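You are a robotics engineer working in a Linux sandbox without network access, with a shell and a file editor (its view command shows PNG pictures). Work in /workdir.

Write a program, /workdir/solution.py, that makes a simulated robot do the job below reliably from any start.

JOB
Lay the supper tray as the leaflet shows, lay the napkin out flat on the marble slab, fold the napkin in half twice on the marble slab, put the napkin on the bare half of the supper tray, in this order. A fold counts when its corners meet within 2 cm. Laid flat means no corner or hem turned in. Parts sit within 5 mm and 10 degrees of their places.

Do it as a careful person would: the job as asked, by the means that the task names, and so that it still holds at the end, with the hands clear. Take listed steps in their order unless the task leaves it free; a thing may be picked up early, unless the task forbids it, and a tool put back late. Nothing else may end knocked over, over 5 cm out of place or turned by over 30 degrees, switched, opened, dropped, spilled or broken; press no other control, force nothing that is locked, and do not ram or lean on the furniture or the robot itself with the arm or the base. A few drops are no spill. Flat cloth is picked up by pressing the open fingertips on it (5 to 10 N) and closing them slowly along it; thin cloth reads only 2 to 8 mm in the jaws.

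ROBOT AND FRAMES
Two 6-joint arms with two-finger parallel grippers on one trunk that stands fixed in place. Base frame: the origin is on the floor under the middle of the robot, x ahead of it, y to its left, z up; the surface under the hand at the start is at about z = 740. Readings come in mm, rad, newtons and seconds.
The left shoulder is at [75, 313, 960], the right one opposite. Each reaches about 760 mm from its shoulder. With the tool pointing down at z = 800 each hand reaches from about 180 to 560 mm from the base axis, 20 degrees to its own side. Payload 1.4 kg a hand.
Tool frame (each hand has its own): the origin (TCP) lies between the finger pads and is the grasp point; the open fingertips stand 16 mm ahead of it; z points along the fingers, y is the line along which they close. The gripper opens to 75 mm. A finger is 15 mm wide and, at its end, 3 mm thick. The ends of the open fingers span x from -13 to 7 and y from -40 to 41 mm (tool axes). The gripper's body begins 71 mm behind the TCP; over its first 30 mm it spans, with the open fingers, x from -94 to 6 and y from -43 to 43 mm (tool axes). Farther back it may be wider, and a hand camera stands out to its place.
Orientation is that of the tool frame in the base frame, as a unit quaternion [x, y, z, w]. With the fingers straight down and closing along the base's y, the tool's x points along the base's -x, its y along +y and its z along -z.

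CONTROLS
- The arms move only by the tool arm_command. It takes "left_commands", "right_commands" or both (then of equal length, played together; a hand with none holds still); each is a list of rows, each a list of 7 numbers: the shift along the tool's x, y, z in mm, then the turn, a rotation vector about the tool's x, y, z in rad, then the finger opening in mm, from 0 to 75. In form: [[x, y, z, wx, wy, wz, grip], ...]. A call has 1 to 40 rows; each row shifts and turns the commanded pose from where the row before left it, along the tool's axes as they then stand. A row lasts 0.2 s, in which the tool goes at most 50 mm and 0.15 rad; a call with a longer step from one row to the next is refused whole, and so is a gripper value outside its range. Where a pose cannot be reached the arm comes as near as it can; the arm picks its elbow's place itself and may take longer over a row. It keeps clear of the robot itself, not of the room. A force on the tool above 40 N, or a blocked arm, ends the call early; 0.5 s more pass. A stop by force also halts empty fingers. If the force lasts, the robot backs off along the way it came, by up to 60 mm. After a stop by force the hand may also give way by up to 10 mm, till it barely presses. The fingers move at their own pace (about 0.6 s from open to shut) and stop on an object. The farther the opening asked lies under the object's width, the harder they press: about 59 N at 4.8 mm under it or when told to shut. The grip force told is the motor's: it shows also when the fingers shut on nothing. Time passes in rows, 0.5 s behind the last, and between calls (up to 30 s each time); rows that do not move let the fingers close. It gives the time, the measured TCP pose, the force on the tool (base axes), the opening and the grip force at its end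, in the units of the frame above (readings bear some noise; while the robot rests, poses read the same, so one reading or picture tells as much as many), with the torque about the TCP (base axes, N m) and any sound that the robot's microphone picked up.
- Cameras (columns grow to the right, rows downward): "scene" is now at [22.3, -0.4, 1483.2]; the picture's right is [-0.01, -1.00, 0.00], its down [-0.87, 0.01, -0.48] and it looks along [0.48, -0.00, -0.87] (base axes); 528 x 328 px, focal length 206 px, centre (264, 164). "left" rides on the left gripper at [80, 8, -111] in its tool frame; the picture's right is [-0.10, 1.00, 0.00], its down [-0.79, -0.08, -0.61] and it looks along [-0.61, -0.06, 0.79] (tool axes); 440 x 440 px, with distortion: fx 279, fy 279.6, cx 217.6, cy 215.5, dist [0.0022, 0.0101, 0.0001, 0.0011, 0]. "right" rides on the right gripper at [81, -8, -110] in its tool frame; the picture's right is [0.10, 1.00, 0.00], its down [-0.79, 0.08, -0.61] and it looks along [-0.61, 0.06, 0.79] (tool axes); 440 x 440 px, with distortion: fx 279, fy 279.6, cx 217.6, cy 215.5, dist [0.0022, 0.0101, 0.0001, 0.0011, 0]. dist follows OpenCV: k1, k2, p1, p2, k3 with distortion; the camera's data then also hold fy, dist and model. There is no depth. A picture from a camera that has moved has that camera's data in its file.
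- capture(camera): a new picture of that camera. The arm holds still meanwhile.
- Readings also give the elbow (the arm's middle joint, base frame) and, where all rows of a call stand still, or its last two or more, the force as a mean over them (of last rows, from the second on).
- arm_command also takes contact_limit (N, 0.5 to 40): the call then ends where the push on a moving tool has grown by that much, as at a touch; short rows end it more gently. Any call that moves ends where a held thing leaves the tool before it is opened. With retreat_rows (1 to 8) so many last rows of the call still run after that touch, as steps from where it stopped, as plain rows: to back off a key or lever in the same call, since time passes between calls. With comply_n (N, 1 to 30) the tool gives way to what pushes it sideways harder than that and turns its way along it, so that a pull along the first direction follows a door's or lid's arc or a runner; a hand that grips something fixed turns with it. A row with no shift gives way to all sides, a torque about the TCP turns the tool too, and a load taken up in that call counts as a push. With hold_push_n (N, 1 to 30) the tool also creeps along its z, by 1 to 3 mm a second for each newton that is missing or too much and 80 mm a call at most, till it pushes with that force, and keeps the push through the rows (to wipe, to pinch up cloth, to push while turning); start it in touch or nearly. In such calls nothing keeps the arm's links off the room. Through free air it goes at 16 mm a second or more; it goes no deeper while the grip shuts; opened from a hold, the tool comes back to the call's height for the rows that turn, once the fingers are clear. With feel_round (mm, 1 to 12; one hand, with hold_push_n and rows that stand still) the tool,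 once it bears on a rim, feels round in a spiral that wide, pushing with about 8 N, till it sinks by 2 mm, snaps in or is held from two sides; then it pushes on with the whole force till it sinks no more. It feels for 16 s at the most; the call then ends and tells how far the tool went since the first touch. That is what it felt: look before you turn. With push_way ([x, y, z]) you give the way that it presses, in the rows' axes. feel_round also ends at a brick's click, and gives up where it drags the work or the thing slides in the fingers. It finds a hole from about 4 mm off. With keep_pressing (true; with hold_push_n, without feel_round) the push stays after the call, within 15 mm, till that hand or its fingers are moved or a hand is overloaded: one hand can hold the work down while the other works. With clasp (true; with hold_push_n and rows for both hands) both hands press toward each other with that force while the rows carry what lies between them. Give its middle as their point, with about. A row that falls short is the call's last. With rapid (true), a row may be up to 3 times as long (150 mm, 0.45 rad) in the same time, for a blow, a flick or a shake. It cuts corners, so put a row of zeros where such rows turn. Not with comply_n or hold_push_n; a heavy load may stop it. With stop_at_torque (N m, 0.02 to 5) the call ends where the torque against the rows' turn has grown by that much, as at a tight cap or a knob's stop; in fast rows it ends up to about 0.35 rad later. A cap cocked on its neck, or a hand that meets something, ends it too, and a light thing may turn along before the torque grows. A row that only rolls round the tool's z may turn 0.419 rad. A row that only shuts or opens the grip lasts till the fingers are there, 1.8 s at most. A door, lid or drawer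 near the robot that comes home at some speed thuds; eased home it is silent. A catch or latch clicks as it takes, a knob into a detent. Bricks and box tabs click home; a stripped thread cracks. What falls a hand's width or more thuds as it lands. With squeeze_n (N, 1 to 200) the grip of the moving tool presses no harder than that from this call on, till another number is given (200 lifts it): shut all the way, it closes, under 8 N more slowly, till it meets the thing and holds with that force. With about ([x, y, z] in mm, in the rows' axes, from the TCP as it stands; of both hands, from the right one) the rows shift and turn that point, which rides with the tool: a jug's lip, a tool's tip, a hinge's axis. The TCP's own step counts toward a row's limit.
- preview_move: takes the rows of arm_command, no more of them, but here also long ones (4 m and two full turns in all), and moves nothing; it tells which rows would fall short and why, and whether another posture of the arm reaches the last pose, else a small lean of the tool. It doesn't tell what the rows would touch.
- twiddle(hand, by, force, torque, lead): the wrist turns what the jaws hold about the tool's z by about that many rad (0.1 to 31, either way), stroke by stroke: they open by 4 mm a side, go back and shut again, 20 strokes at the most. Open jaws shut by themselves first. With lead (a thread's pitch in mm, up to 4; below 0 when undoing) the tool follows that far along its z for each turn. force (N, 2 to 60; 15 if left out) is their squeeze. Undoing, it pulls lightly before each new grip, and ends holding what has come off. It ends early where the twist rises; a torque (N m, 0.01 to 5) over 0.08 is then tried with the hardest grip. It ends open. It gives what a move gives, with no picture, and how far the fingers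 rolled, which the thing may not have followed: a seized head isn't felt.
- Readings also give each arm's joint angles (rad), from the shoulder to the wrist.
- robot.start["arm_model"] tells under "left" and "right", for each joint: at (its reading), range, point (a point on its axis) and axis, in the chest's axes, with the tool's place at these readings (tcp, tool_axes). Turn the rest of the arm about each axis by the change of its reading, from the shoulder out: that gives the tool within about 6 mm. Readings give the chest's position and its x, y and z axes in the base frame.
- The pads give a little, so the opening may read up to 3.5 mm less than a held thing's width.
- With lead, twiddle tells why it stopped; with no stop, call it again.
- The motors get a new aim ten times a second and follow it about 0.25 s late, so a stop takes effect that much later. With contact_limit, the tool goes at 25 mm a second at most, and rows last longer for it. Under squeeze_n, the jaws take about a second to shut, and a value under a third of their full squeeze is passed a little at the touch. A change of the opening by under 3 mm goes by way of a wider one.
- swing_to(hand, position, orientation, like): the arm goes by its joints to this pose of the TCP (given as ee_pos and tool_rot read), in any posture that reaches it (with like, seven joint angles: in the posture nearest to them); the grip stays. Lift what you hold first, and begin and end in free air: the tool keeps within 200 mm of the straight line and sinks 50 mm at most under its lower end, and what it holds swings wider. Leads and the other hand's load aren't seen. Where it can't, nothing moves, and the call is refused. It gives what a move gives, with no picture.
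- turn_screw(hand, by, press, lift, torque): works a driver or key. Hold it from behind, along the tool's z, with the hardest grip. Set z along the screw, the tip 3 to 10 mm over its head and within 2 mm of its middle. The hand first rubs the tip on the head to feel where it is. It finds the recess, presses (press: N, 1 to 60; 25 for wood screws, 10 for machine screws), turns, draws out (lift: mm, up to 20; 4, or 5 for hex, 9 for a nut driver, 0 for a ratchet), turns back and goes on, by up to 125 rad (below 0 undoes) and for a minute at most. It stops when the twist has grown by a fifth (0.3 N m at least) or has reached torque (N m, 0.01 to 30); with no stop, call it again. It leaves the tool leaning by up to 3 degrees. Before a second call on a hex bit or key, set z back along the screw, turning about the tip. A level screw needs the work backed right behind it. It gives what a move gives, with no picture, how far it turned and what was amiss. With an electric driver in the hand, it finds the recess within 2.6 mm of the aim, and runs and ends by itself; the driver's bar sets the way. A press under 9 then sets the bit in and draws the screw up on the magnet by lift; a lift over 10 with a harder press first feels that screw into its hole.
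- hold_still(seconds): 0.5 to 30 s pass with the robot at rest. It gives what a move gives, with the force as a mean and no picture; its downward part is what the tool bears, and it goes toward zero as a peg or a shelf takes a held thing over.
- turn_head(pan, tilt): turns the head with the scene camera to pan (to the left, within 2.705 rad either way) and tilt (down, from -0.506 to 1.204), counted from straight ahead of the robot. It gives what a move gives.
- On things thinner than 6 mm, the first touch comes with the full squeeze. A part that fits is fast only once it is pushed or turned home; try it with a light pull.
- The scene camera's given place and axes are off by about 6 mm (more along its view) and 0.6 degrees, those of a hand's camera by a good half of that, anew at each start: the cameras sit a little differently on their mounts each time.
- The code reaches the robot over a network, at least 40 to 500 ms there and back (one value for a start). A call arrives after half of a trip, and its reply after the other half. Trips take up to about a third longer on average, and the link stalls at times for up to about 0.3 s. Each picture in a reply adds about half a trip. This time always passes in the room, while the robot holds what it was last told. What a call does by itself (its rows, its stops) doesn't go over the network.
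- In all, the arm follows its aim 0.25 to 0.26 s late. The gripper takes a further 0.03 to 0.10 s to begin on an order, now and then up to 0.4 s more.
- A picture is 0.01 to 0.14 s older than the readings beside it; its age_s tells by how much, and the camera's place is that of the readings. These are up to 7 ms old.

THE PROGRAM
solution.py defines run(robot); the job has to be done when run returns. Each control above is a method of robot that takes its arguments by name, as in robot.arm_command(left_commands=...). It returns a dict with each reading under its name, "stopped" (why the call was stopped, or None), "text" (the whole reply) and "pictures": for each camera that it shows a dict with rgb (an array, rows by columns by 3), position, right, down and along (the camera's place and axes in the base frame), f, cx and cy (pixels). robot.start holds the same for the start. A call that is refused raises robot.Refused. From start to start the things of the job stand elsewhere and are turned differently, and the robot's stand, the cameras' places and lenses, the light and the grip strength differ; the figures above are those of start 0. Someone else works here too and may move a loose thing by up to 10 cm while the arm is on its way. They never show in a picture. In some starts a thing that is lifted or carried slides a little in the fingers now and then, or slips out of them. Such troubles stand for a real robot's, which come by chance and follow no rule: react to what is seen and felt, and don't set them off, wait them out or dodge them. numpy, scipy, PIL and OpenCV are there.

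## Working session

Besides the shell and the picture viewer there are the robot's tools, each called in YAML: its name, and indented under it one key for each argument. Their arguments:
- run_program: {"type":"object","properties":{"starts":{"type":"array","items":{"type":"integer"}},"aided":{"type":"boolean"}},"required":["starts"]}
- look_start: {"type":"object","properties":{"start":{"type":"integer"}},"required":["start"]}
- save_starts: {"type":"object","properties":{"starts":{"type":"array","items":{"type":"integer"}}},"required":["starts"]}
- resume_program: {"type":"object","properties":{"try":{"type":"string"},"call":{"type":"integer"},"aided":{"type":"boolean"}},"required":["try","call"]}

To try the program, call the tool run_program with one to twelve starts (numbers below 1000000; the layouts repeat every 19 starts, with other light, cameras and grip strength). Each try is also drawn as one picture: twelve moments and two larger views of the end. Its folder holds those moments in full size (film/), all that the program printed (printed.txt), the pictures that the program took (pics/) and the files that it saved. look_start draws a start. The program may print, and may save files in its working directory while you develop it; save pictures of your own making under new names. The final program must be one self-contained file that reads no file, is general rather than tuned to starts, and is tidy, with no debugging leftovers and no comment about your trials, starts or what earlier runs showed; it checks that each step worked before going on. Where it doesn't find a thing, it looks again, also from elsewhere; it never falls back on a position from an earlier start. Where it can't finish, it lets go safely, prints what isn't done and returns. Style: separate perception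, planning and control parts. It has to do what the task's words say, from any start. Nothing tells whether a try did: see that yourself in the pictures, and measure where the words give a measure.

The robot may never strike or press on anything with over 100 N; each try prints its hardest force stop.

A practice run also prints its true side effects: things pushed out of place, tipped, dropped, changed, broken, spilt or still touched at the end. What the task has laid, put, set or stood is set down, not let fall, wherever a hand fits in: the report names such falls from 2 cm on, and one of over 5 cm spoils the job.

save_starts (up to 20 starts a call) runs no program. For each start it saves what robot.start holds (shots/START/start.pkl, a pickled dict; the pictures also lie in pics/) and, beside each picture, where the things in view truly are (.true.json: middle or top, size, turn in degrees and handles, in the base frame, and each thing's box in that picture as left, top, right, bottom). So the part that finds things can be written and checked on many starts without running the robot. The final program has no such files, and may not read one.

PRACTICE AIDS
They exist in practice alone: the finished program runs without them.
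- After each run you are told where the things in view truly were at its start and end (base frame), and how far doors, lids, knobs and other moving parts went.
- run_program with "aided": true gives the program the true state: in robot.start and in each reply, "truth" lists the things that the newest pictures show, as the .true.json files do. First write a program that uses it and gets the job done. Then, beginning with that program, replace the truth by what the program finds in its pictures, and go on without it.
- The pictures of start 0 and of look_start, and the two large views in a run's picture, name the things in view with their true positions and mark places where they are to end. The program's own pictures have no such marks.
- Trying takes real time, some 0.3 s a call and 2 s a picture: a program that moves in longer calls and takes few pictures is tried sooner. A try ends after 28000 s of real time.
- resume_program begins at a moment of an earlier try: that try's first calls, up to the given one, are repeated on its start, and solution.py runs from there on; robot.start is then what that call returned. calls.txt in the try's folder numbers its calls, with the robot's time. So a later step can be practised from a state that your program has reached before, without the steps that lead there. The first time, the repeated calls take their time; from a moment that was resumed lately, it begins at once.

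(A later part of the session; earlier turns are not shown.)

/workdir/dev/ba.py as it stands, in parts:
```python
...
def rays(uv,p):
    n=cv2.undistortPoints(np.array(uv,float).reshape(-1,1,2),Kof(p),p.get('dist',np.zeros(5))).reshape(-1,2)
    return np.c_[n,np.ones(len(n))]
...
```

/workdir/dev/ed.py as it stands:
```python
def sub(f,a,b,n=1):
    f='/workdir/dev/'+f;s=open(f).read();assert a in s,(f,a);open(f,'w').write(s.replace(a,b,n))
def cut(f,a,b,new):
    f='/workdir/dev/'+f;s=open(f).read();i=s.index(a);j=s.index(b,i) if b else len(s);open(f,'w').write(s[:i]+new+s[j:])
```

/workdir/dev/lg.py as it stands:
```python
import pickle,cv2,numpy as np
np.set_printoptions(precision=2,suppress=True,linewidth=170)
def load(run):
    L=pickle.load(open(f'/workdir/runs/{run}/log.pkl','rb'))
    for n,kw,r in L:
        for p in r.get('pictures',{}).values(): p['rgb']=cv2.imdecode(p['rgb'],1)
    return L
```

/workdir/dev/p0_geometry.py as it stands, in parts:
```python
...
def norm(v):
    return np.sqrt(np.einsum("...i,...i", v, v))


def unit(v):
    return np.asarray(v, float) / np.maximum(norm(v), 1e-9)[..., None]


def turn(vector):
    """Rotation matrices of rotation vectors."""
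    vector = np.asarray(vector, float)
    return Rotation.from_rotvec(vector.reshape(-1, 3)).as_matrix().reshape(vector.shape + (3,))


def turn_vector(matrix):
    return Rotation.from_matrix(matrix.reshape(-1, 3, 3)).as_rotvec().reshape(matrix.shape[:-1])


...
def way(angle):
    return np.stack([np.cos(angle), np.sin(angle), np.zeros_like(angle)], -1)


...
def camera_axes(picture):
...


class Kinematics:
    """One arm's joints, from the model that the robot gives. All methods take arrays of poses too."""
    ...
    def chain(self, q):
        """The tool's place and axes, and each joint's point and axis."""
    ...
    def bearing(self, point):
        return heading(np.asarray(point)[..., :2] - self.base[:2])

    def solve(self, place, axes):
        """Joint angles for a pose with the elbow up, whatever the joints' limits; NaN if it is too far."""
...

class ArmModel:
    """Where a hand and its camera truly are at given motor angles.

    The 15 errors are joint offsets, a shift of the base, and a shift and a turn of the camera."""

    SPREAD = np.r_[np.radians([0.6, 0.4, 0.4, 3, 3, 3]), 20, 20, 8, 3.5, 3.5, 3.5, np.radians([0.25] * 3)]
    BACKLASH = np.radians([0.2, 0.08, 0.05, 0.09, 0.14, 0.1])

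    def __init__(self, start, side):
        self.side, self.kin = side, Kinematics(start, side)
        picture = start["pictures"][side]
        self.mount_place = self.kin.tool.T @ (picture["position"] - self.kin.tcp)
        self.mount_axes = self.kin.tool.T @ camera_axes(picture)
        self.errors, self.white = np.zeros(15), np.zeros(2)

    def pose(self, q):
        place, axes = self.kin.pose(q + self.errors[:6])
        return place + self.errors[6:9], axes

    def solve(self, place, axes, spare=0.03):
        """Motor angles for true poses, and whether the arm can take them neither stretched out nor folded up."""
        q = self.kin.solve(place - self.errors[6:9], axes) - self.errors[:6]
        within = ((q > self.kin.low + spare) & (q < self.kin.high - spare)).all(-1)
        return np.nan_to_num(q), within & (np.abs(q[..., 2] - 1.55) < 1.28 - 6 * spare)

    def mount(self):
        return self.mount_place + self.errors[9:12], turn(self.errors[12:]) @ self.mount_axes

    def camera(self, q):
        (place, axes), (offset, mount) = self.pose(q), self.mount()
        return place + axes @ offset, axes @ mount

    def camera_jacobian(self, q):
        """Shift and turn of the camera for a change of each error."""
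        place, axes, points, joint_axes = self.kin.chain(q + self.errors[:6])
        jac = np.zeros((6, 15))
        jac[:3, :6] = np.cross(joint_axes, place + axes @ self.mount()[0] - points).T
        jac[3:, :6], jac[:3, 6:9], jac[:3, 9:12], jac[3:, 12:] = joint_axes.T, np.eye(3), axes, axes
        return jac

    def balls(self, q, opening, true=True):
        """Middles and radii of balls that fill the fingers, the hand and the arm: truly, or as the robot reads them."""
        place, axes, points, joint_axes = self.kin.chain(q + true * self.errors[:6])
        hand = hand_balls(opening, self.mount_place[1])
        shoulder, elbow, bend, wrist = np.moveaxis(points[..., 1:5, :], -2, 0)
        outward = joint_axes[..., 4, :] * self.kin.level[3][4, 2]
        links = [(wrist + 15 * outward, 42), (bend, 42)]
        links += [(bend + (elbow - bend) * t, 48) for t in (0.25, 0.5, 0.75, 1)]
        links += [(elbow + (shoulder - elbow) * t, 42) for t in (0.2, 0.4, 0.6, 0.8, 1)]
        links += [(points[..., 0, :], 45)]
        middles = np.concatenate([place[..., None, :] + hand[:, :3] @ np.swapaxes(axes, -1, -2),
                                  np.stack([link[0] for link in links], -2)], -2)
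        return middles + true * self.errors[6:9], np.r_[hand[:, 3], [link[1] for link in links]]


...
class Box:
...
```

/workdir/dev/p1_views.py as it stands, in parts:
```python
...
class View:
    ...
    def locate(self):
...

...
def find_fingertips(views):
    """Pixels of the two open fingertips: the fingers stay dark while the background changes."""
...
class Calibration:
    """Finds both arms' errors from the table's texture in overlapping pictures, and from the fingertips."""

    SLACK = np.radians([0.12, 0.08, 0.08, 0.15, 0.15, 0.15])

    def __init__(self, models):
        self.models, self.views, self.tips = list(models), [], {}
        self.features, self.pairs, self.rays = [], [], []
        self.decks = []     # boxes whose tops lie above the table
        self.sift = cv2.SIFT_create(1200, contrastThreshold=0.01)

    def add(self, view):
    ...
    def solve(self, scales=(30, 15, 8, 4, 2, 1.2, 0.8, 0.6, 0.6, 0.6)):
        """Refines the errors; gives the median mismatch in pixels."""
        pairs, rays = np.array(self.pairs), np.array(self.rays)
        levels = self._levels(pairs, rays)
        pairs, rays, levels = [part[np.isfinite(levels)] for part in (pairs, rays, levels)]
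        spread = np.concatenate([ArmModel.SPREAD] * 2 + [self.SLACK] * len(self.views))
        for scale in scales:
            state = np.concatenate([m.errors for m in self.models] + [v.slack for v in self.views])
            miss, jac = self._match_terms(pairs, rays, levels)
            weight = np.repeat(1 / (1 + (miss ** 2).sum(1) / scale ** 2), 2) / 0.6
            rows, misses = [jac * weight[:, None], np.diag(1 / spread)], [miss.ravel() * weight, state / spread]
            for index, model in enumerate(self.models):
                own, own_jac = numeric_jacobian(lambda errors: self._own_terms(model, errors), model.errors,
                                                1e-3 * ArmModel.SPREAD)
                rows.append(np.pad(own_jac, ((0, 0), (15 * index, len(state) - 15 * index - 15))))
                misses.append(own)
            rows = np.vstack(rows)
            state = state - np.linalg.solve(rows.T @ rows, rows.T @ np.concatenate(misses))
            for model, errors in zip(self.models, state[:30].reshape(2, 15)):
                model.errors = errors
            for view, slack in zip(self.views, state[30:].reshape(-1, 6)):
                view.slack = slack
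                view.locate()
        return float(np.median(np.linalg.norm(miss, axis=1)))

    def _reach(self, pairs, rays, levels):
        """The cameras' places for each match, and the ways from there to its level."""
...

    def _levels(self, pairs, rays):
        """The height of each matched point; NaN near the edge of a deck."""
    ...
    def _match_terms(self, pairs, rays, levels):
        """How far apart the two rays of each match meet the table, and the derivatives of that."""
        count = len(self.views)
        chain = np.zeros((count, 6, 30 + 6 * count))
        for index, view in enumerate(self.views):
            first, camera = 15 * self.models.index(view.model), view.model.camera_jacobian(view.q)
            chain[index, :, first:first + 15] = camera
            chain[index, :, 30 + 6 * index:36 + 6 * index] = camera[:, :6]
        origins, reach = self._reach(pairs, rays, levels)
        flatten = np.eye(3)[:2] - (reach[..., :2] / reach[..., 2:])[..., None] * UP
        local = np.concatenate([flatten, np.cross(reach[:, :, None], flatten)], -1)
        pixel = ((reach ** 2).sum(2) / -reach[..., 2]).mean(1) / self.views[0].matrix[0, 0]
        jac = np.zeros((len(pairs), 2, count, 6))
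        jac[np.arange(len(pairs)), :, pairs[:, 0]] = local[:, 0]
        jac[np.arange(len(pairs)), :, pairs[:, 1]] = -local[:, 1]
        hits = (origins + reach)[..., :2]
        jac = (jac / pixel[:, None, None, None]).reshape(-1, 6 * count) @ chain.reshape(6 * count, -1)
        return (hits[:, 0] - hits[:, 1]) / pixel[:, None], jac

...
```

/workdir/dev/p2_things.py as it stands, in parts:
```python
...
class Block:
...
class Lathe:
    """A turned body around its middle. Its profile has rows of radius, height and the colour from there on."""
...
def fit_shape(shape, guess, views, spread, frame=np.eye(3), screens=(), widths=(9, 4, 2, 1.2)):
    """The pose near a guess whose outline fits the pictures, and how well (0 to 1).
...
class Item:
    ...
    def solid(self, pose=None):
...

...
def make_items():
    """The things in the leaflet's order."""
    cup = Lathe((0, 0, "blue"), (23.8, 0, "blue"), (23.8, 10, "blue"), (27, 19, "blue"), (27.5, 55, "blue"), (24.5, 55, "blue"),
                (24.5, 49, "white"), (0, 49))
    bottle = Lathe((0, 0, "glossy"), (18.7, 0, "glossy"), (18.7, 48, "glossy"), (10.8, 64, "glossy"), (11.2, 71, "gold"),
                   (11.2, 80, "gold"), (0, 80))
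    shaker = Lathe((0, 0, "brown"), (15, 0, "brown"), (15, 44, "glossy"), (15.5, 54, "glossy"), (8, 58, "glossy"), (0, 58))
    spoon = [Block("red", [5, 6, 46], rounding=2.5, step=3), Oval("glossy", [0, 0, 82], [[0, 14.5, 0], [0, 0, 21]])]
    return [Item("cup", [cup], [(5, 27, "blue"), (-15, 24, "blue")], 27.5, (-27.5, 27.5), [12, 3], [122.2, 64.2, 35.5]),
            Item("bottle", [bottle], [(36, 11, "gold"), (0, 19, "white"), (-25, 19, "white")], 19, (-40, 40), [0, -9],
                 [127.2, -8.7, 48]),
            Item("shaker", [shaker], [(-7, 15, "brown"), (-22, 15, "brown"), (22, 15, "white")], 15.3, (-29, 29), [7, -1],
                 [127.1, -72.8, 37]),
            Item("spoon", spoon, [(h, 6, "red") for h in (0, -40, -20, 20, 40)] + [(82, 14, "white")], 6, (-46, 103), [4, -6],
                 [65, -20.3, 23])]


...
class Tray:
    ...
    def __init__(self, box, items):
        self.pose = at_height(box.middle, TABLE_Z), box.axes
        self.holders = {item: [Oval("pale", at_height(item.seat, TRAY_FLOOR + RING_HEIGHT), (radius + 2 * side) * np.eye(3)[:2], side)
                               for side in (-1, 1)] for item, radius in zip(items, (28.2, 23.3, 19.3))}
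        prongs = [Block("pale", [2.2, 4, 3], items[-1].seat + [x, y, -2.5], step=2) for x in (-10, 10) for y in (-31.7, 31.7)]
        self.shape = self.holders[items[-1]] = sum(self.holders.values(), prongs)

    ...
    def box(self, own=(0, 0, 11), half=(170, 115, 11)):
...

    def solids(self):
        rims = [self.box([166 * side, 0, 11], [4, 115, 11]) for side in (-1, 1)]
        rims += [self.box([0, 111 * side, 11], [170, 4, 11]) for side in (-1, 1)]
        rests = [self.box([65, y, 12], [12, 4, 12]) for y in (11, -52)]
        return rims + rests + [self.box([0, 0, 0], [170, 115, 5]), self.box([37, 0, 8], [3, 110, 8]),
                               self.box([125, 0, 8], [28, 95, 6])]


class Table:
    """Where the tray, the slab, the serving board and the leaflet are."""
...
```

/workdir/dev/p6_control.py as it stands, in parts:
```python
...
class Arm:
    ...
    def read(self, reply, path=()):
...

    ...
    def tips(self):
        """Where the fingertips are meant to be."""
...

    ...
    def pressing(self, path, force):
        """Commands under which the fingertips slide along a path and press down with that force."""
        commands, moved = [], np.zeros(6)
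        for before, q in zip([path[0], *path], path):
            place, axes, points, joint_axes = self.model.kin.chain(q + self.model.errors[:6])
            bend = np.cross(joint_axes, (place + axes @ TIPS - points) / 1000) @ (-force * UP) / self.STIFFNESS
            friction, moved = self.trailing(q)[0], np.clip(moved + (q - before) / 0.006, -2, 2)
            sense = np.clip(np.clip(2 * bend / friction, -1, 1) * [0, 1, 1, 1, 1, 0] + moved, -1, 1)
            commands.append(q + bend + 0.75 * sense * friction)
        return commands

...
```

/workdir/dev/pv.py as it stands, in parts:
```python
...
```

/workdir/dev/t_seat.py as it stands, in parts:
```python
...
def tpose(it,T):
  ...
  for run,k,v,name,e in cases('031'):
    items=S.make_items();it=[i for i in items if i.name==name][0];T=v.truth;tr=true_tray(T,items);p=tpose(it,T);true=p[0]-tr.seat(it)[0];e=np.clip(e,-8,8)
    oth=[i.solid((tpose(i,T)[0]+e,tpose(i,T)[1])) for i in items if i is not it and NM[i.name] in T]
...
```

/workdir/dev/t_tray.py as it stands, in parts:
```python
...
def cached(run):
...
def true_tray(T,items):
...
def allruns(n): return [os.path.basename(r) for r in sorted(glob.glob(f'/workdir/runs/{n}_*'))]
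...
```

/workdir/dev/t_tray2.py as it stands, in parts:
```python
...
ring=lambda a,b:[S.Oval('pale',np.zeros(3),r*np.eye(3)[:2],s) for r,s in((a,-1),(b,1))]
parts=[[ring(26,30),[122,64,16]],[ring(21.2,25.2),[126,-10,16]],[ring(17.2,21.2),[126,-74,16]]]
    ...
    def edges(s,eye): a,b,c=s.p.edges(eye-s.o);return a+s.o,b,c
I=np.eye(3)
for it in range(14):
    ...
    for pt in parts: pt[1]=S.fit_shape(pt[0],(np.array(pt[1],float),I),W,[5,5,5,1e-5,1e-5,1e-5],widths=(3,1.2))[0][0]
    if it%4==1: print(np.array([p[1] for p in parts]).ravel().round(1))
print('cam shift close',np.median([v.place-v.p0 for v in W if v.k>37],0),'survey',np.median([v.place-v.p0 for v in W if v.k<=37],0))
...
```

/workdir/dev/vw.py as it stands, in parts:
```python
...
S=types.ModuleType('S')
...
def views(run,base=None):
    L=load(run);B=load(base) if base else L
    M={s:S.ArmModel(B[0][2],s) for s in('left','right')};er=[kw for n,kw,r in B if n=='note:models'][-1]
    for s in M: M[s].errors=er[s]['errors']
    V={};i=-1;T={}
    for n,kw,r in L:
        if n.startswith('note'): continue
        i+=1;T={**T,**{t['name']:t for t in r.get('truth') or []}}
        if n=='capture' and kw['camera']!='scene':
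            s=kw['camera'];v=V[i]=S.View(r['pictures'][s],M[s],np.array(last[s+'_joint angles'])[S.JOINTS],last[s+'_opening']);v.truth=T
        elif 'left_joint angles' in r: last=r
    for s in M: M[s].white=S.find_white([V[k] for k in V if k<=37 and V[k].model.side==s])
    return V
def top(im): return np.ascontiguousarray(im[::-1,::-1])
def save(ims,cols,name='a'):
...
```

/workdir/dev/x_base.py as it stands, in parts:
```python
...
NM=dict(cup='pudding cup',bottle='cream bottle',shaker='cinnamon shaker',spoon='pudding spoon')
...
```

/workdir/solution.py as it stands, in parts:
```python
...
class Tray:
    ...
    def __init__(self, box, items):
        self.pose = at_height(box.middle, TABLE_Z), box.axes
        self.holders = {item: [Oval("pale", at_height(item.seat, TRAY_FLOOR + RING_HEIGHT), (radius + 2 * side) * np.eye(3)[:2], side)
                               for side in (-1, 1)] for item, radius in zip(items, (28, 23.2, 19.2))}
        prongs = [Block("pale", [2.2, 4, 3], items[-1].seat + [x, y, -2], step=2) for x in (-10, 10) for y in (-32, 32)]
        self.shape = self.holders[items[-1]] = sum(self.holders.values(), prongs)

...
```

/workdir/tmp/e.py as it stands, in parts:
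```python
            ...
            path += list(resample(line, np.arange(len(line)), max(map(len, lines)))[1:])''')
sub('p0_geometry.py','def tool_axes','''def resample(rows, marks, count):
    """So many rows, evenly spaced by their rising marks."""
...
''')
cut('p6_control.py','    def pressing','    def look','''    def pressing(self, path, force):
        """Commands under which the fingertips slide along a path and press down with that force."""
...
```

View /workdir/tmp/a.png

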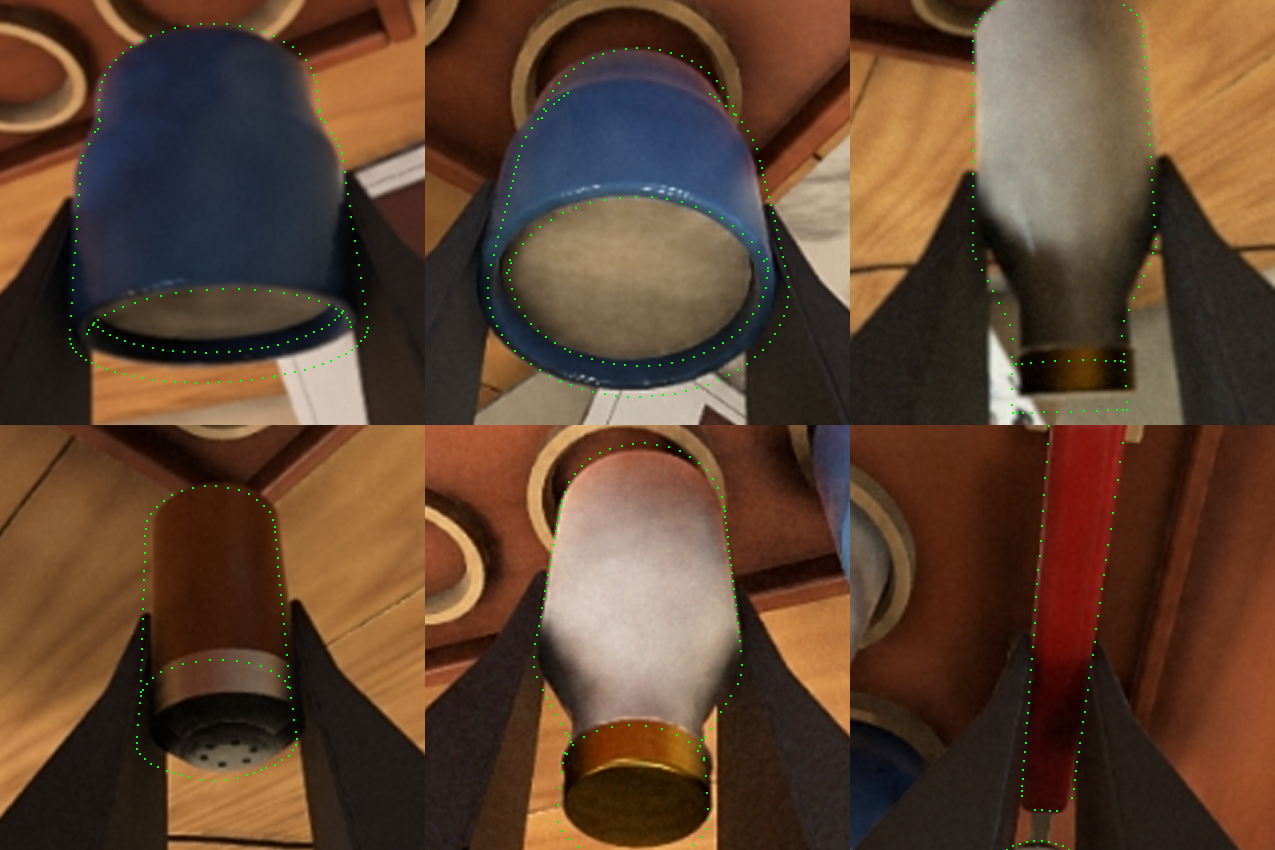

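```bash
cd /workdir && cat > dev/bundle.py <<'EOF'
# per-view free bundle -> tmp/b_RUN.pkl
import sys;sys.path.insert(0,'/workdir/dev')
from t_seat import *
import scipy.sparse as sp
def bundle(run):
    get,K=cached(run);W=[]
    for k in K:
        v=get(k);v.k=k
        if k<=37 or (v.opening>70 or v.tool[0][2]>815) and all(w.model is not v.model or np.abs(w.q-v.q).max()>.12 for w in W): W.append(v)
    cal=S.Calibration([W[-1].model]);T=W[16].truth;tb=S.Table(W[:17]);cal.decks=[tb.board,S.Box(tb.tray.middle-[0,0,7],[160,105,4],tb.tray.axes)]
    for v in W: cal.add(v)
    W=cal.views;pairs,rays=np.array(cal.pairs),np.array(cal.rays);lv=cal._levels(pairs,rays);ok=np.isfinite(lv);pairs,rays,lv=pairs[ok],rays[ok],lv[ok];n=len(W)
    p0=[(v.place.copy(),v.axes.copy()) for v in W];pr=np.tile([1/15]*3+[1/.03]*3,n)
    for sc in(8,4,2,1.2,.8,.6,.6,.6):
        o,r=cal._reach(pairs,rays,lv);fl=np.eye(3)[:2]-(r[...,:2]/r[...,2:])[...,None]*S.UP;loc=np.concatenate([fl,np.cross(r[:,:,None],fl)],-1)
        px=((r**2).sum(2)/-r[...,2]).mean(1)/279;h=(o+r)[...,:2];m=(h[:,0]-h[:,1])/px[:,None];w=1/(1+(m**2).sum(1)/sc**2)/.6
        loc=loc*np.array([1,-1])[:,None,None]/px[:,None,None,None];loc[...,2]-=m[:,None,:]*.5/-r[...,2:];loc*=w[:,None,None,None]
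        ii=np.broadcast_to((2*np.arange(len(m)))[:,None,None,None]+np.arange(2)[:,None],loc.shape);jj=np.broadcast_to(6*pairs[:,:,None,None]+np.arange(6),loc.shape)
        J=sp.csr_matrix((loc.ravel(),(ii.ravel(),jj.ravel())),shape=(2*len(m),6*n));H=(J.T@J).toarray()
        x=np.concatenate([np.r_[v.place-a,S.turn_vector(v.axes@b.T)] for v,(a,b) in zip(W,p0)])
        d=-np.linalg.solve(H+np.diag(pr**2),J.T@(m*w[:,None]).ravel()+pr**2*x).reshape(-1,6)
        for v,e in zip(W,d): v.place=v.place+e[:3];v.axes=S.turn(e[3:])@v.axes
    print(run,n,len(m),np.median(S.norm(m)))
    pickle.dump((H,[(v.k,v.model.side,v.q,v.opening,v.place,v.axes) for v in W]),open(f'/workdir/tmp/b_{run}.pkl','wb'))
for r in sys.argv[1:]: bundle(r)
EOF
export OMP_NUM_THREADS=1; time (python3 dev/bundle.py 031_start0 031_start1 031_start2 031_start3 & python3 dev/bundle.py 031_start9 031_start11 031_start15; wait)
cat > dev/reg.py <<'EOF'
import sys;sys.path.insert(0,'/workdir/dev')
from t_seat import *
d=np.radians
def cols(m,q,p):
    place,axes,pts,ax=m.kin.chain(q+m.errors[:6]);J=m.camera_jacobian(q);rot=lambda a,o:np.r_[np.cross(a,p-o),a];tr=lambda a:np.r_[a,0,0,0]
    r=S.way(m.kin.bearing(pts[3]));com=place+axes@[-35,0,-110];ms=[((pts[1]+pts[2])/2,1.4,1),((pts[2]+pts[3])/2,1.,2),(pts[4],.5,3),(com,.9,5)]
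    tq=np.array([sum(np.cross(c-pts[j],-S.UP)@ax[j]*kg*.0098 for c,kg,lj in ms if lj>=j) for j in range(6)])
    return dict(base=J*S.ArmModel.SPREAD,tilt=np.array([rot(a,pts[0]) for a in np.eye(3)[:2]]).T*d(.7),sag=J[:,1:6]*tq[1:]*d([.2,.2,.5,.5,.5]),
      link=np.array([tr(a) for a in(S.unit(pts[2]-pts[1]),S.unit(pts[3]-pts[2]),ax[1],r)]).T*3,skew=np.array([rot(a,o) for a,o in zip([r,S.unit(pts[2]-pts[1]),S.unit(pts[3]-pts[2]),np.cross(ax[3],ax[4]),np.cross(ax[4],ax[5])],pts[1:])]).T*d(.7),gain=J[:,:6]*(q-m.kin.at)*.01)
for f in sorted(glob.glob('/workdir/tmp/b_*.pkl')):
    run=f[15:-4];H,W=pickle.load(open(f,'rb'));get,K=cached(run);M={v.model.side:v.model for v in(get(K[0]),get(K[10]))};n=len(W)
    e=[];C=[];Sl=np.zeros((6*n,6*n))
    for i,(k,s,q,o,p,R) in enumerate(W):
        a,b=M[s].camera(q);e.append(np.r_[p-a,S.turn_vector(R@b.T)]);C.append(cols(M[s],q,a));J=M[s].camera_jacobian(q)[:,:6]*d([.22,.1,.1,.15,.2,.2]);Sl[6*i:6*i+6,6*i:6*i+6]=J
    e=np.concatenate(e);o=run[9:]
    for ks in(['base'],['base','tilt'],['base','sag'],['base','link'],['base','skew'],['base','gain'],['base','tilt','sag','link','skew','gain']):
        A=[np.hstack([c[k] for k in ks]) for c in C];A=np.vstack([np.hstack([a*(w[1]=='left'),a*(w[1]=='right')]) for a,w in zip(A,W)]);m=A.shape[1];B=np.hstack([A,Sl])
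        x=np.linalg.solve(B.T@H@B+np.eye(B.shape[1]),B.T@H@e);r=e-B@x;o+=f" |{ks[-1] if len(ks)<4 else 'all'} {r@H@r+x@x:.0f} dz{(A@x[:m]).reshape(-1,6)[:17,2].mean():.1f}"
        if ks[-1] in('tilt','sag'): o+=str(np.r_[x[15:m//2],x[m//2+15:m]].round(1))
    print(' '.join(o.split()))
EOF
python3 dev/reg.py
```

```text
031_start9 61 12661 0.2062583708684434
031_start11 75 13967 0.20664079487758588
031_start15 71 16454 0.21271936918175244
031_start0 78 19129 0.21551885806363752
031_start1 75 23165 0.17768509098616306
031_start2 53 5367 0.1621504093451367
031_start3 68 8712 0.1931867440636203
0 |base 513 dz3.2 |tilt 231 dz2.8[ 0.7 -1.6 -0.3 -1.1] |sag 454 dz3.1[ 0.3 0.7 0.9 0.7 0.1 0.1 0.3 1.1 -0.3 -0.1] |link 475 dz4.1 |skew 503 dz3.1 |gain 463 dz1.8 |all 163 dz2.3
1 |base 334 dz1.9 |tilt 222 dz1.7[ 0.2 -1.4 -0.4 -0.2] |sag 256 dz1.8[ 0.2 0.2 0.7 -0.3 0.1 0.1 0.2 1.5 0.6 -0.2] |link 303 dz2.9 |skew 320 dz1.9 |gain 283 dz0.6 |all 114 dz1.5
11 |base 249 dz1.8 |tilt 184 dz1.4[-0. -0.9 0.1 -0.6] |sag 212 dz1.7[ 0.2 0.1 0.9 -0.7 0.1 0.1 0.1 1.1 -0.5 0.1] |link 226 dz1.8 |skew 239 dz1.8 |gain 215 dz0.8 |all 122 dz0.9
15 |base 464 dz2.2 |tilt 223 dz1.8[ 0.1 -1.4 -0.5 -1. ] |sag 419 dz2.1[ 0.2 -0. 0.6 -0.4 0.1 0.1 1. 0.8 -0.3 0. ] |link 432 dz1.5 |skew 433 dz2.1 |gain 432 dz1.6 |all 153 dz0.4
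2 |base 179 dz0.6 |tilt 110 dz0.2[-0.2 -1. -0.4 -1. ] |sag 152 dz0.4[ 0.3 0.2 0.7 0.1 0.3 0.1 0.5 0.9 -1. 0.1] |link 158 dz1.2 |skew 166 dz0.6 |gain 147 dz0.2 |all 63 dz0.2
3 |base 137 dz0.4 |tilt 106 dz0.3[ 0. -0.6 -0.2 -0.7] |sag 102 dz0.4[ 0.2 0.3 0.9 0.5 0.2 -0.2 0.7 0.2 -0.2 0. ] |link 129 dz1.7 |skew 129 dz0.3 |gain 99 dz-0.0 |all 55 dz-0.0
9 |base 239 dz2.1 |tilt 141 dz1.5[ 0.2 -0.9 -0.6 -1.1] |sag 197 dz2.8[ 0.2 -0.6 1.1 1.5 0.1 0.2 -0. 0.6 0.1 -0.1] |link 220 dz3.2 |skew 211 dz2.2 |gain 200 dz2.4 |all 75 dz2.5
real	0m56.700s
user	1m34.458s
sys	0m9.630s
```

```bash
cd /workdir && python3 - <<'EOF'
s=open('dev/reg.py').read()
s=s[:s.index("    e=np.concatenate(e)")].replace("for f in sorted","D=[]\nfor f in sorted")
s+='''    D.append((H,np.concatenate(e),[np.hstack(list(c.values())) for c in C],W,Sl))
N=[f'{k}{i}' for k,c in C[0].items() for i in range(c.shape[1])]
def fit(sel):
    t=0;X=[]
    for H,e,A,W,Sl in D:
        A=np.vstack([np.hstack([a[:,sel]*(w[1]=='left'),a[:,sel]*(w[1]=='right')]) for a,w in zip(A,W)]);m=A.shape[1];B=np.hstack([A,Sl])
        x=np.linalg.solve(B.T@H@B+np.eye(B.shape[1]),B.T@H@e);r=e-B@x;t+=r@H@r+x@x;X.append(x[:m].reshape(2,-1))
    return t,np.array(X)
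sel=list(range(17));print(fit(sel)[0])
for _ in range(5):
    t,k=min((fit(sel+[k])[0],k) for k in range(len(N)) if k not in sel);sel.append(k);print(N[k],round(t))
X=fit(sel)[1];print([N[k] for k in sel]);print(X.mean(0).round(1));print(X.std(0).round(1))
'''
open('dev/reg2.py','w').write(s)
EOF
python3 dev/reg2.py
```

```text
1218.2895955570511
sag2 1021
sag0 876
gain4 816
gain5 805
gain2 796
['base0', 'base1', 'base2', 'base3', 'base4', 'base5', 'base6', 'base7', 'base8', 'base9', 'base10', 'base11', 'base12', 'base13', 'base14', 'tilt0', 'tilt1', 'sag2', 'sag0', 'gain4', 'gain5', 'gain2']
[[-0.4  0.4  0.1 -0.1  0.   0.  -0.   0.   0.1 -0.3  0.1 -0.3  0.4  1.3 -0.   0.1 -1.3  1.1  0.3 -0.7 -0.1  0.2]
 [-0.4 -0.2  0.3 -0.1 -0.1 -0.1  0.  -0.   0.  -0.3 -0.1 -0.3 -0.9  0.6  0.  -0.1 -1.1  1.   0.2 -0.5 -0.1 -0. ]]
[[0.2 0.4 0.7 0.1 0.  0.  0.  0.  0.1 0.1 0.1 0.3 0.5 0.5 0.  0.3 0.3 0.  0.1 0.1 0.1 0.2]
 [0.2 0.3 0.3 0.1 0.  0.1 0.  0.  0.2 0.1 0.1 0.1 0.4 0.6 0.  0.2 0.4 0.3 0.1 0.4 0.1 0.2]]
```

```bash
cd /workdir && python3 - <<'EOF'
import sys;sys.path.insert(0,'dev')
from ed import *
f='p0_geometry.py'
cut(f,'class ArmModel:','    def mount(self):','''class ArmModel:
    """Where a hand and its camera truly are at given motor angles.

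    The errors are joint offsets, a shift and a turn of the base, those of the camera, and the droop of three links."""

    SPREAD = np.r_[np.radians([0.6, 0.4, 0.4, 3, 3, 3]), 20, 20, 8, np.radians([0.3, 1, 0.01]), 3.5, 3.5, 3.5,
                   np.radians([0.3, 0.3, 0.3, 0.4, 0.4, 0.8])]
    BACKLASH = np.radians([0.2, 0.08, 0.05, 0.09, 0.14, 0.1])

    def __init__(self, start, side):
        self.side, self.kin = side, Kinematics(start, side)
        picture = start["pictures"][side]
        self.mount_place = self.kin.tool.T @ (picture["position"] - self.kin.tcp)
        self.mount_axes = self.kin.tool.T @ camera_axes(picture)
        self.errors, self.white = 0 * self.SPREAD, np.zeros(2)

    @staticmethod
    def overhang(q):
        return np.sin(np.cumsum(q * [0, 1, 1, 1, 0, 0], -1)) * [0, 1, 1, 1, 0, 0]

    def offsets(self, q):
        return self.errors[:6] + self.overhang(q) * np.r_[0, self.errors[18:], 0, 0]

    def chain(self, q):
        lean, base = turn(self.errors[9:12]), self.kin.base
        shift = base + self.errors[6:9] - lean @ base
        place, axes, points, joint_axes = self.kin.chain(q + self.offsets(q))
        return place @ lean.T + shift, lean @ axes, points @ lean.T + shift, joint_axes @ lean.T

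    def pose(self, q):
        return self.chain(q)[:2]

    def solve(self, place, axes, spare=0.03):
        """Motor angles for true poses, and whether the arm can take them neither stretched out nor folded up."""
        lean, base = turn(self.errors[9:12]), self.kin.base
        angles = self.kin.solve(base + (place - base - self.errors[6:9]) @ lean, lean.T @ axes)
        q = angles - self.offsets(angles - self.offsets(angles))
        within = ((q > self.kin.low + spare) & (q < self.kin.high - spare)).all(-1)
        return np.nan_to_num(q), within & (np.abs(q[..., 2] - 1.55) < 1.28 - 6 * spare)

''')
sub(f,'self.errors[9:12], turn(self.errors[12:]) @','self.errors[12:15], turn(self.errors[15:18]) @')
cut(f,'        place, axes, points, joint_axes = self.kin.chain(q + self.errors[:6])\n        jac','    def balls','''        place, axes, points, joint_axes = self.chain(q)
        eye, none = place + axes @ self.mount()[0], np.zeros((3, 3))
        joints = np.c_[np.cross(joint_axes, eye - points), joint_axes]
        mounts = np.block([[np.eye(3), none], [np.cross(np.eye(3), eye - points[0]), np.eye(3)], [axes.T, none], [none, axes.T]])
        return np.vstack([joints, mounts, (joints * self.overhang(q)[:, None])[1:4]]).T

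''')
sub(f,'self.kin.chain(q + true * self.errors[:6])','self.chain(q) if true else self.kin.chain(q)')
sub(f,'middles + true * self.errors[6:9], np','middles, np')
f='p1_views.py'
sub(f,'    SLACK = np.radians([0.12, 0.08, 0.08, 0.15, 0.15, 0.15])','    SLACK = np.radians([0.12, 0.05, 0.05, 0.1, 0.12, 0.12])\n    COUNT = len(ArmModel.SPREAD)')
sub(f,'(15 * index, len(state) - 15 * index - 15)','(self.COUNT * index, len(state) - self.COUNT * (index + 1))')
sub(f,'state[:30].reshape(2, 15)','state[:2 * self.COUNT].reshape(2, -1)');sub(f,'state[30:]','state[2 * self.COUNT:]')
cut(f,'        chain = np.zeros((count, 6, 30','        origins, reach','''        by_errors, by_slack = np.zeros((count, 6, 2, self.COUNT)), np.zeros((count, 6, count, 6))
        for index, view in enumerate(self.views):
            camera = view.model.camera_jacobian(view.q)
            by_errors[index, :, self.models.index(view.model)], by_slack[index, :, index] = camera, camera[:, :6]
        chain = np.c_[by_errors.reshape(6 * count, -1), by_slack.reshape(6 * count, -1)]
''')
sub(f,' @ chain.reshape(6 * count, -1)',' @ chain')
sub('p6_control.py','self.model.kin.chain(q + self.model.errors[:6])','self.model.chain(q)')
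EOF
cat dev/t_table.py dev/sets.py; grep -n "errors\[" dev/p[1-9]*.py
```

```text
import sys;sys.path.insert(0,'/workdir/dev')
from t_items import *
def recal(V):
    W=[V[k] for k in V if k<=37];M=list({w.model.side:w.model for w in W}.values());cal=S.Calibration(M)
    for w in W: cal.add(w)
    for m in M: cal.tips[m.side]=S.find_fingertips([w for w in W if w.model is m and w.opening>70])
    cal.solve();tb=S.Table(W);cal.decks=[tb.board,S.Box(tb.tray.middle-[0,0,7],[160,105,4],tb.tray.axes)];r=cal.solve((2,1.2,.8,.6,.6,.6))
    for w in V.values(): w.locate()
    return W,tb,cal
if __name__=='__main__':
  for run in sys.argv[1:] or runs():
    V=views(run);T=first_truth(V);print(run[9:],end=' ');t0=time.time();P=S.P;S.P=lambda *a:0;W,tb,cal=recal(V);S.P=lambda n,q:print(q,end=' ');tb=S.Table(W)
    for n,b in(('supper tray',tb.tray),('marble slab',tb.slab),('serving board',tb.board),('supper tray leaflet',tb.leaflet)):
        if n in T: print((b.middle-T[n].get('centre',T[n].get('top')))[:2].round().astype(int),round(np.degrees(S.heading(b.axes[:,1]))-180-T[n]['yaw'],1),end=' ')
    o='';t=T['supper tray']['centre']
    for it in S.make_items():
        pose,q=it.search(W,[120,t[1]+100],[760,t[1]+930])
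        e=pose[0]+(28.5*pose[1][:,2] if it.name=='spoon' else 0)-T[NM[it.name]]['centre']
        o+=f" {it.name[:2]} {q:.2f} {e.round().astype(int)}"
    print(' '.join(o.split()),round(time.time()-t0))
import sys;sys.path.insert(0,'/workdir/dev')
from vw import *
def runs():
    R={}
    for d in sorted(glob.glob('/workdir/runs/0*')):
        b=os.path.basename(d)
        if int(b[:3])>=23: R[int(b[9:])]=b
    return [R[k] for k in sorted(R)]
def first_truth(V):
    T={}
    for k in sorted(V)[::-1]: T.update(V[k].truth)
    return T
dev/p1_views.py:241:            by_errors[index, :, self.models.index(view.model)], by_slack[index, :, index] = camera, camera[:, :6]
```

```bash
cd /workdir && python3 - <<'EOF'
import sys;sys.path.insert(0,'dev')
from ed import *
sub('vw.py',"    for s in M: M[s].errors=er[s]['errors']\n","    old=len(er['left']['errors'])<20\n    for s in M: M[s].errors=M[s].errors if old else er[s]['errors']\n")
sub('vw.py',"    return V\n","""    if old:
        W=[V[k] for k in V if k<=37];cal=S.Calibration(M.values())
        for w in W: cal.add(w)
        for m in M.values(): cal.tips[m.side]=S.find_fingertips([w for w in W if w.model is m and w.opening>70])
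        cal.solve();tb=S.Table(W);cal.decks=[tb.board,S.Box(tb.tray.middle-[0,0,7],[160,105,4],tb.tray.axes)];cal.solve((2,1.2,.8,.6,.6,.6))
        for w in V.values(): w.locate()
    return V
""")
EOF
rm tmp/c_*.pkl; export OMP_NUM_THREADS=1; cat > tmp/t2.py <<'EOF'
import sys;sys.path.insert(0,'/workdir/dev')
from t_seat import *
for run in (allruns('031')+allruns('030'))[int(sys.argv[1])::2]:
    get,K=cached(run);W=[get(k) for k in K if k<=37];T=W[-1].truth;tb=S.Table(W);o=run[9:]
    for m in(W[0].model,W[-1].model): o+=f" {np.degrees(m.errors[[9,10,18,19,20]]).round(1)}"
    for n,b in(('supper tray',tb.tray),('marble slab',tb.slab),('serving board',tb.board)): o+=f" {(b.middle-T[n].get('centre',T[n].get('top')))[:2].round()}"
    sc=max(np.arange(.97,1.02,.002),key=lambda s:S.fit_shape([S.Block('white',[200*s,200*s,0])],(tb.slab.middle,tb.slab.axes),W,[3,3,.01,1e-4,1e-4,.01],widths=(1.5,))[1])
    print(' '.join(o.split()),round(sc,3))
EOF
python3 tmp/t2.py 0 & python3 tmp/t2.py 1; wait; python3 dev/t_tray2.py
```

```text
0 [-0. -0.8 0.4 0. 0.8] [ 0.4 -1.3 0.5 0. 1.1] [-5. -3.] [-0. -2.] [ 0. -4.] 0.998
11 [-0. -0.5 0.3 -0.1 0.9] [-0. -0.8 0.5 -0. 0.8] [-2. -3.] [-0. -2.] [-0. -3.] 0.998
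2 [-0.2 -0.8 0.2 0.1 0.8] [-0.2 -0.9 0.4 0. 1. ] [-7. 8.] [-4. 8.] [-5. 9.] 1.002
8 [ 0. -0.7 0.3 0.1 1. ] [-0. -1.1 0.5 0.1 0.9] [-5. 3.] [-2. 3.] [-3. 2.] 0.998
0 [-0.1 -0.8 0.3 0.1 1. ] [ 0.5 -1.1 0.5 0.1 0.9] [-3. -2.] [ 1. -2.] [ 1. -3.] 1.0
2 [-0.1 -0.8 0. 0.1 1.1] [-0.1 -1. 0.4 0. 1.1] [-7. 8.] [-4. 8.] [-5. 9.] 1.0
1 [-0.2 -0.2 0.4 -0. 1.1] [ 0.2 -1.1 0.5 0.1 1.1] [-2. -2.] [ 1. -1.] [ 1. -2.] 1.0
15 [-0.1 -0.8 0.2 0. 1. ] [ 0. -1. 0.5 0.2 1.2] [-5. 1.] [-3. 2.] [-2. 2.] 1.0
3 [-0. -0.5 0.1 0.1 0.5] [ 0. -0.5 0.2 0. 0.9] [-3. 0.] [-1. 1.] [-2. 1.] 1.0
9 [-0.2 -1. 0.4 0. 0.6] [ 0. -0.7 0.4 -0.1 1. ] [ 6. -8.] [ 3. -7.] [ 2. -7.] 1.0
18 [-0.2 -0.6 0.2 0.1 1.1] [ 0. -1.4 0.4 0.1 1. ] [-3. 4.] [-2. 4.] [-3. 4.] 1.002
5 [-0.1 -0.6 0.3 -0.1 0.8] [ 0.3 -0.4 0.3 0. 0.8] [ -0. -10.] [ 3. -9.] [ 4. -9.] 0.998
51
[121.4  63.3  16.3 126.3  -9.8  16.1 126.1 -74.   16.2  63.8  10.2  20.5  63.8 -53.1  20.4  -0.9  -1.1  18.4]
[121.3  63.   16.4 126.2  -9.8  16.2 126.1 -73.9  16.2  63.9  10.2  20.5  63.9 -53.   20.3  -0.8  -1.1  18.1]
[121.3  63.   16.4 126.2  -9.8  16.2 126.  -73.8  16.2  64.   10.1  20.5  63.9 -52.9  20.4  -0.8  -1.1  18.1]
[121.3  62.9  16.5 126.2  -9.8  16.2 126.  -73.8  16.3  64.   10.1  20.5  63.9 -52.9  20.4  -0.8  -1.2  18.1]
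cam shift close [ 1.42 -3.   -1.61] survey [ 2.91 -6.62 -2.18]
[np.float64(26.2), np.float64(30.2)]
[np.float64(21.3), np.float64(25.3)]
[np.float64(17.4), np.float64(21.3)]
```

```bash
cd /workdir && export OMP_NUM_THREADS=1 && python3 - <<'EOF'
s=open('dev/t_tray2.py').read()
s=s.replace("    if it%4==1:","""    g=np.mean([(v.p0[2]-16)/(v.place[2]-16) for v in W]);c=np.array([100,0,16.]);dz=np.mean([p[1][2] for p in parts[:3]])-16;sft=np.r_[parts[5][1][:2],dz]
    for v in W: v.place=c+(v.place-sft-c)*g
    for pt in parts[:5]: pt[1]=c+(pt[1]-sft-c)*g
    parts[5][1]=parts[5][1]-sft
    for (pt,r) in zip(parts,RR):
        r*=g;pt[0]=ring(*r)
    if it%4==1:""").replace("I=np.eye(3)","I=np.eye(3);RR=np.array([[26.2,30.2],[21.3,25.3],[17.4,21.3]])")
open('dev/t_tray2.py','w').write(s)
EOF
python3 dev/t_tray2.py
```

```text
51
[122.4  65.   16.  127.3  -8.6  16.  127.1 -73.3  16.   64.4  11.5  20.4  64.4 -52.2  20.3   0.    0.   18.4]
[122.3  65.2  16.1 127.2  -8.4  16.  127.1 -73.1  16.   64.3  11.8  20.4  64.3 -52.   20.2   0.    0.   18.7]
[122.3  65.2  16.1 127.2  -8.4  16.  127.1 -73.1  16.   64.3  11.8  20.4  64.3 -52.   20.2   0.    0.   18.7]
[122.3  65.2  16.1 127.2  -8.4  16.  127.1 -73.1  16.   64.3  11.8  20.4  64.3 -52.   20.2   0.    0.   18.7]
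cam shift close [ 1.48 -1.04 -0.18] survey [ 3.41 -5.17 -0.28]
[np.float64(26.5), np.float64(30.4)]
[np.float64(21.6), np.float64(25.6)]
[np.float64(17.5), np.float64(21.5)]
```

```bash
cd /workdir && export OMP_NUM_THREADS=1 && python3 - <<'EOF'
import sys;sys.path.insert(0,'dev')
from ed import *
f='p2_things.py'
sub(f,'[122.2, 64.2, 35.5]','[122.3, 65.2, 35.5]');sub(f,'[127.2, -8.7, 48]','[127.2, -8.4, 48]');sub(f,'[127.1, -72.8, 37]','[127.1, -73.1, 37]');sub(f,'[65, -20.3, 23]','[64.3, -20, 23]')
sub(f,'(28.2, 23.3, 19.3)','(28.5, 23.5, 19.5)');sub(f,'(-31.7, 31.7)','(-32, 32)')
sub(f,'self.box([65, y, 12], [12, 4, 12]) for y in (11, -52)','self.box([64, y, 12], [12, 4, 12]) for y in (12, -52)')
sub('t_seat.py',"e=np.clip(e,-8,8)","e=S.fit_shape(tr.shape,tr.pose,[v],[9,9,4,1e-4,1e-4,.01],screens=[it.solid(p)],widths=(20,10,5,2.5,1.2))[0][0]-tr.pose[0]")
sub('t_seat.py',"q,q2];","q,q2,e[2]];");sub('t_seat.py',">2.8:",">4.5:")
EOF
python3 dev/t_seat.py
```

```text
031_start1 75 cup 44 [-5.25  0.24  2.11  0.43  0.33 -1.96] [-3.  3.  4.]
031_start1 89 cup 45 [-7.34 -1.97  1.5   0.43  0.36 -0.47] [-2.  2.  2.]
031_start1 105 cup 45 [-8.11 -0.09  2.33  0.44  0.34 -0.65] [-2.  3.  2.]
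031_start11 100 cup 44 [-8.87  1.21  2.31  0.42  0.37 -1.6 ] [-2.  4.  2.]
031_start11 163 bottle 17 [ 5.39 -1.14 -0.73  0.24  0.57  0.45] [-3.  6. 20.]
031_start2 296 spoon 24 [-4.8  -2.29  2.05  0.13  0.26 -1.24] [-0.  1. 19.]
031_start2 310 spoon 30 [-4.37 -1.48  1.96  0.14  0.22 -2.26] [ 0. -3. 16.]
('bottle', False) 9 [-0.32  0.32 -1.22  0.3   0.57  0.26] [2.24 0.67 1.1  0.03 0.06 0.73]
('bottle', True) 6 [-1.01  0.21 -0.2   0.28  0.43 -0.94] [1.72 0.89 0.74 0.06 0.03 1.24]
('cup', False) 14 [-1.19  0.76 -1.83  0.55  0.57 -0.01] [0.56 0.46 0.37 0.04 0.06 1.34]
('cup', True) 36 [-3.04  0.67 -1.44  0.52  0.48 -0.46] [1.89 0.68 1.48 0.05 0.08 0.76]
('shaker', True) 4 [-0.68 -0.7  -0.01  0.35  0.48  0.11] [0.59 0.1  0.78 0.02 0.06 0.76]
('spoon', False) 37 [-0.72  0.07 -1.19  0.4   0.59 -0.39] [0.8  0.57 2.19 0.06 0.04 0.86]
('spoon', True) 2 [-4.59 -1.89  2.    0.13  0.24 -1.75] [0.21 0.4  0.05 0.01 0.02 0.51]
```

```bash
cd /workdir; export OMP_NUM_THREADS=1 && cat > dev/t_prof.py <<'EOF'
import sys;sys.path.insert(0,'/workdir/dev')
from t_seat import *
name=sys.argv[1];C=[]
for run in allruns('031'):
    get,K=cached(run);last=-99;nm=None
    for l in open(f'/workdir/runs/{run}/out.txt'):
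        w=l.split()
        if w[1]=='PLAN': nm=w[2]
        if nm==name and w[1] in('seat','seated?') and int(w[0])-last>(17 if name=='cup' else 5):
            last=int(w[0]);v=get(last);items=S.make_items();it=[i for i in items if i.name==name][0];T=v.truth;tr=true_tray(T,items);p=tpose(it,T)
            if T[NM[name]]['tilt']>6: continue
            e=S.fit_shape(tr.shape,tr.pose,[v],[9,9,4,1e-4,1e-4,.01],screens=[it.solid(p)],widths=(20,10,5,2.5,1.2))[0][0]-tr.pose[0]
            C.append((v,(p[0]+e,S.fit_shape(it.shape,(p[0]+e,p[1]),[v],[1,1,1,.05,.05,1e-3])[0][1])))
B,G='blue','glossy'
mk,x={'cup':(lambda a:S.Lathe((0,0,B),(a[0],0,B),(a[1],a[2],B),(a[3],a[4],B),(a[5],a[6],B),(a[7],55,B),(a[8],55,B),(a[8],a[9],'white'),(0,a[9])),[23.3,23.8,10,27,19,27.5,51,26.5,24.2,49]),
 'bottle':(lambda a:S.Lathe((0,0,G),(a[0],0,G),(a[1],3,G),(a[1],a[2],G),(a[3],a[4],G),(a[5],a[6],'gold'),(a[7],80,'gold'),(0,80)),[18,18.7,48,10.8,64,11.2,71,11.2]),
 'shaker':(lambda a:S.Lathe((0,0,'brown'),(a[0],0,'brown'),(a[1],a[2],G),(a[3],a[4],G),(a[5],58,G),(0,58)),[15,15,44,15.5,54,8])}[name];x=np.array(x,float)
f=lambda a:np.mean([S.fit_shape([mk(a)],p,[v],[.25,.25,.25,.01,.01,1e-3],widths=(2,1))[1] for v,p in C[::len(C)//20+1]])
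b=f(x);print(len(C),b)
for st in(.8,.5,.3):
    for k in range(len(x)):
        for s in(st,-st):
            while True:
                y=x.copy();y[k]+=s;c=f(y)
                if c>b+.001: x,b=y,c
                else: break
print(name,b,x)
EOF
time (python3 dev/t_prof.py cup & (python3 dev/t_prof.py bottle; python3 dev/t_prof.py shaker); wait)
```

```text
26 0.2580668108476546
bottle 0.281892267060043 [17.5 18.7 48.  10.  64.  11.2 71.8 10.7]
7 0.30990430356292326
shaker 0.3129205762013618 [15.  15.  44.  15.3 54.   8. ]
44 0.48187834249925565
cup 0.5133029822004078 [22.  23.8 10.8 27.  19.  28.3 51.8 26.8 24.7 49. ]
real	0m6.808s
user	0m11.966s
sys	0m0.655s
```

```bash
cd /workdir && export OMP_NUM_THREADS=1 && python3 - <<'EOF'
import sys;sys.path.insert(0,'dev')
from ed import *
cut('p2_things.py','    cup = Lathe(','    spoon = [Block','''    cup = Lathe((0, 0, "blue"), (21.5, 0, "blue"), (22.8, 2, "blue"), (23.8, 11, "blue"), (27, 19, "blue"), (27.8, 51.5, "blue"),
                (26.6, 54.6, "blue"), (24.7, 54.6, "blue"), (24.7, 49, "white"), (0, 49))
    bottle = Lathe((0, 0, "glossy"), (17.5, 0, "glossy"), (18.7, 3, "glossy"), (18.7, 48, "glossy"), (10.2, 64, "glossy"),
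                   (11.2, 71.5, "gold"), (10.8, 80, "gold"), (0, 80))
    shaker = Lathe((0, 0, "brown"), (15, 0, "brown"), (15, 44, "glossy"), (15.3, 54, "glossy"), (8, 58, "glossy"), (0, 58))
''')
EOF
python3 dev/t_seat.py; python3 dev/pv.py 031_start0 4 300 254-256 342-344; cp tmp/a.png tmp/b.png;  python3 dev/pv.py 031_start11 4 300 233-237 242;python3 - <<'EOF'
import cv2,numpy as np
cv2.imwrite('/workdir/tmp/a.png',np.vstack([cv2.imread('/workdir/tmp/b.png'),cv2.imread('/workdir/tmp/a.png')]))
EOF
grep -A8 '^228' runs/031_start11/out.txt; grep -A4 '^140\|^143' runs/031_start1/out.txt
```

```text
031_start1 105 cup 45 [-4.8   1.29  2.58  0.45  0.33 -0.65] [-2.  3.  2.]
031_start11 100 cup 44 [-5.59  2.    2.54  0.44  0.36 -1.6 ] [-2.  4.  2.]
031_start2 296 spoon 24 [-4.8  -2.29  2.05  0.13  0.26 -1.24] [-0.  1. 19.]
031_start2 310 spoon 30 [-4.37 -1.48  1.96  0.14  0.22 -2.26] [ 0. -3. 16.]
('bottle', False) 9 [ 0.23  0.38 -0.85  0.29  0.56  0.26] [1.05 0.5  1.87 0.06 0.06 0.73]
('bottle', True) 6 [ 0.4   0.14 -0.32  0.3   0.43 -0.94] [1.81 0.66 1.41 0.08 0.03 1.24]
('cup', False) 14 [ 0.99  1.04  0.42  0.52  0.57 -0.01] [1.24 0.57 0.63 0.06 0.06 1.34]
('cup', True) 36 [ 0.23  0.76 -0.22  0.54  0.47 -0.46] [1.74 0.52 1.11 0.05 0.08 0.76]
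('shaker', True) 4 [-0.39 -0.71  0.37  0.35  0.48  0.11] [0.63 0.1  0.77 0.02 0.06 0.76]
('spoon', False) 37 [-0.72  0.07 -1.19  0.4   0.59 -0.39] [0.8  0.57 2.19 0.06 0.04 0.86]
('spoon', True) 2 [-4.59 -1.89  2.    0.13  0.24 -1.75] [0.21 0.4  0.05 0.01 0.02 0.51]
228 down [-3.5  2.   0.6] seen [-2.5  0.6 11.4] true [-173.  100.  -14.]
235 found shaker 0.24 err [112.2  64.1  -5. ] tilt 89/89
235 PLAN shaker right 52.6 False [ 354.1 -130.4  763.3] [ 0.7 -0.7  0. ] [-0.3  0.3 -0.9]
237 hover 0.16 err [110.1  61.7  -5. ] tilt 89/89
242 shut 0.0 0.17 err [109.8  63.2  -5.1] tilt 88/89 [ 1.4  1.5 12.3] [-1.   0.   0.2]
242 TROUBLE the fingers missed the shaker None
248 found shaker 0.2 err [146.7  -1.8   6.5] tilt 11/89
260 found shaker 0.21 err [201.3 -49.  -14. ] tilt 94/89
284 found shaker 0.2 err [190.4 -67.6  -4.8] tilt 89/89
143 found bottle 0.4 err [-0.5  0.3 -1.7] tilt 1/0
143 PLAN bottle right 60 True [ 527.  -158.2  786.2] [-0.  0.  1.] [-0.3  0.  -1. ]
145 hover 0.33 err [ 8.3  2.2 -2.6] tilt 10/0
145 TROUBLE the bottle has been moved None
149 found bottle 0.39 err [-1.5  0.8 -0.8] tilt 1/0
149 PLAN bottle right 60 True [ 527.  -158.2  786.2] [-0.  0.  1.] [-0.2  0.  -1. ]
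```

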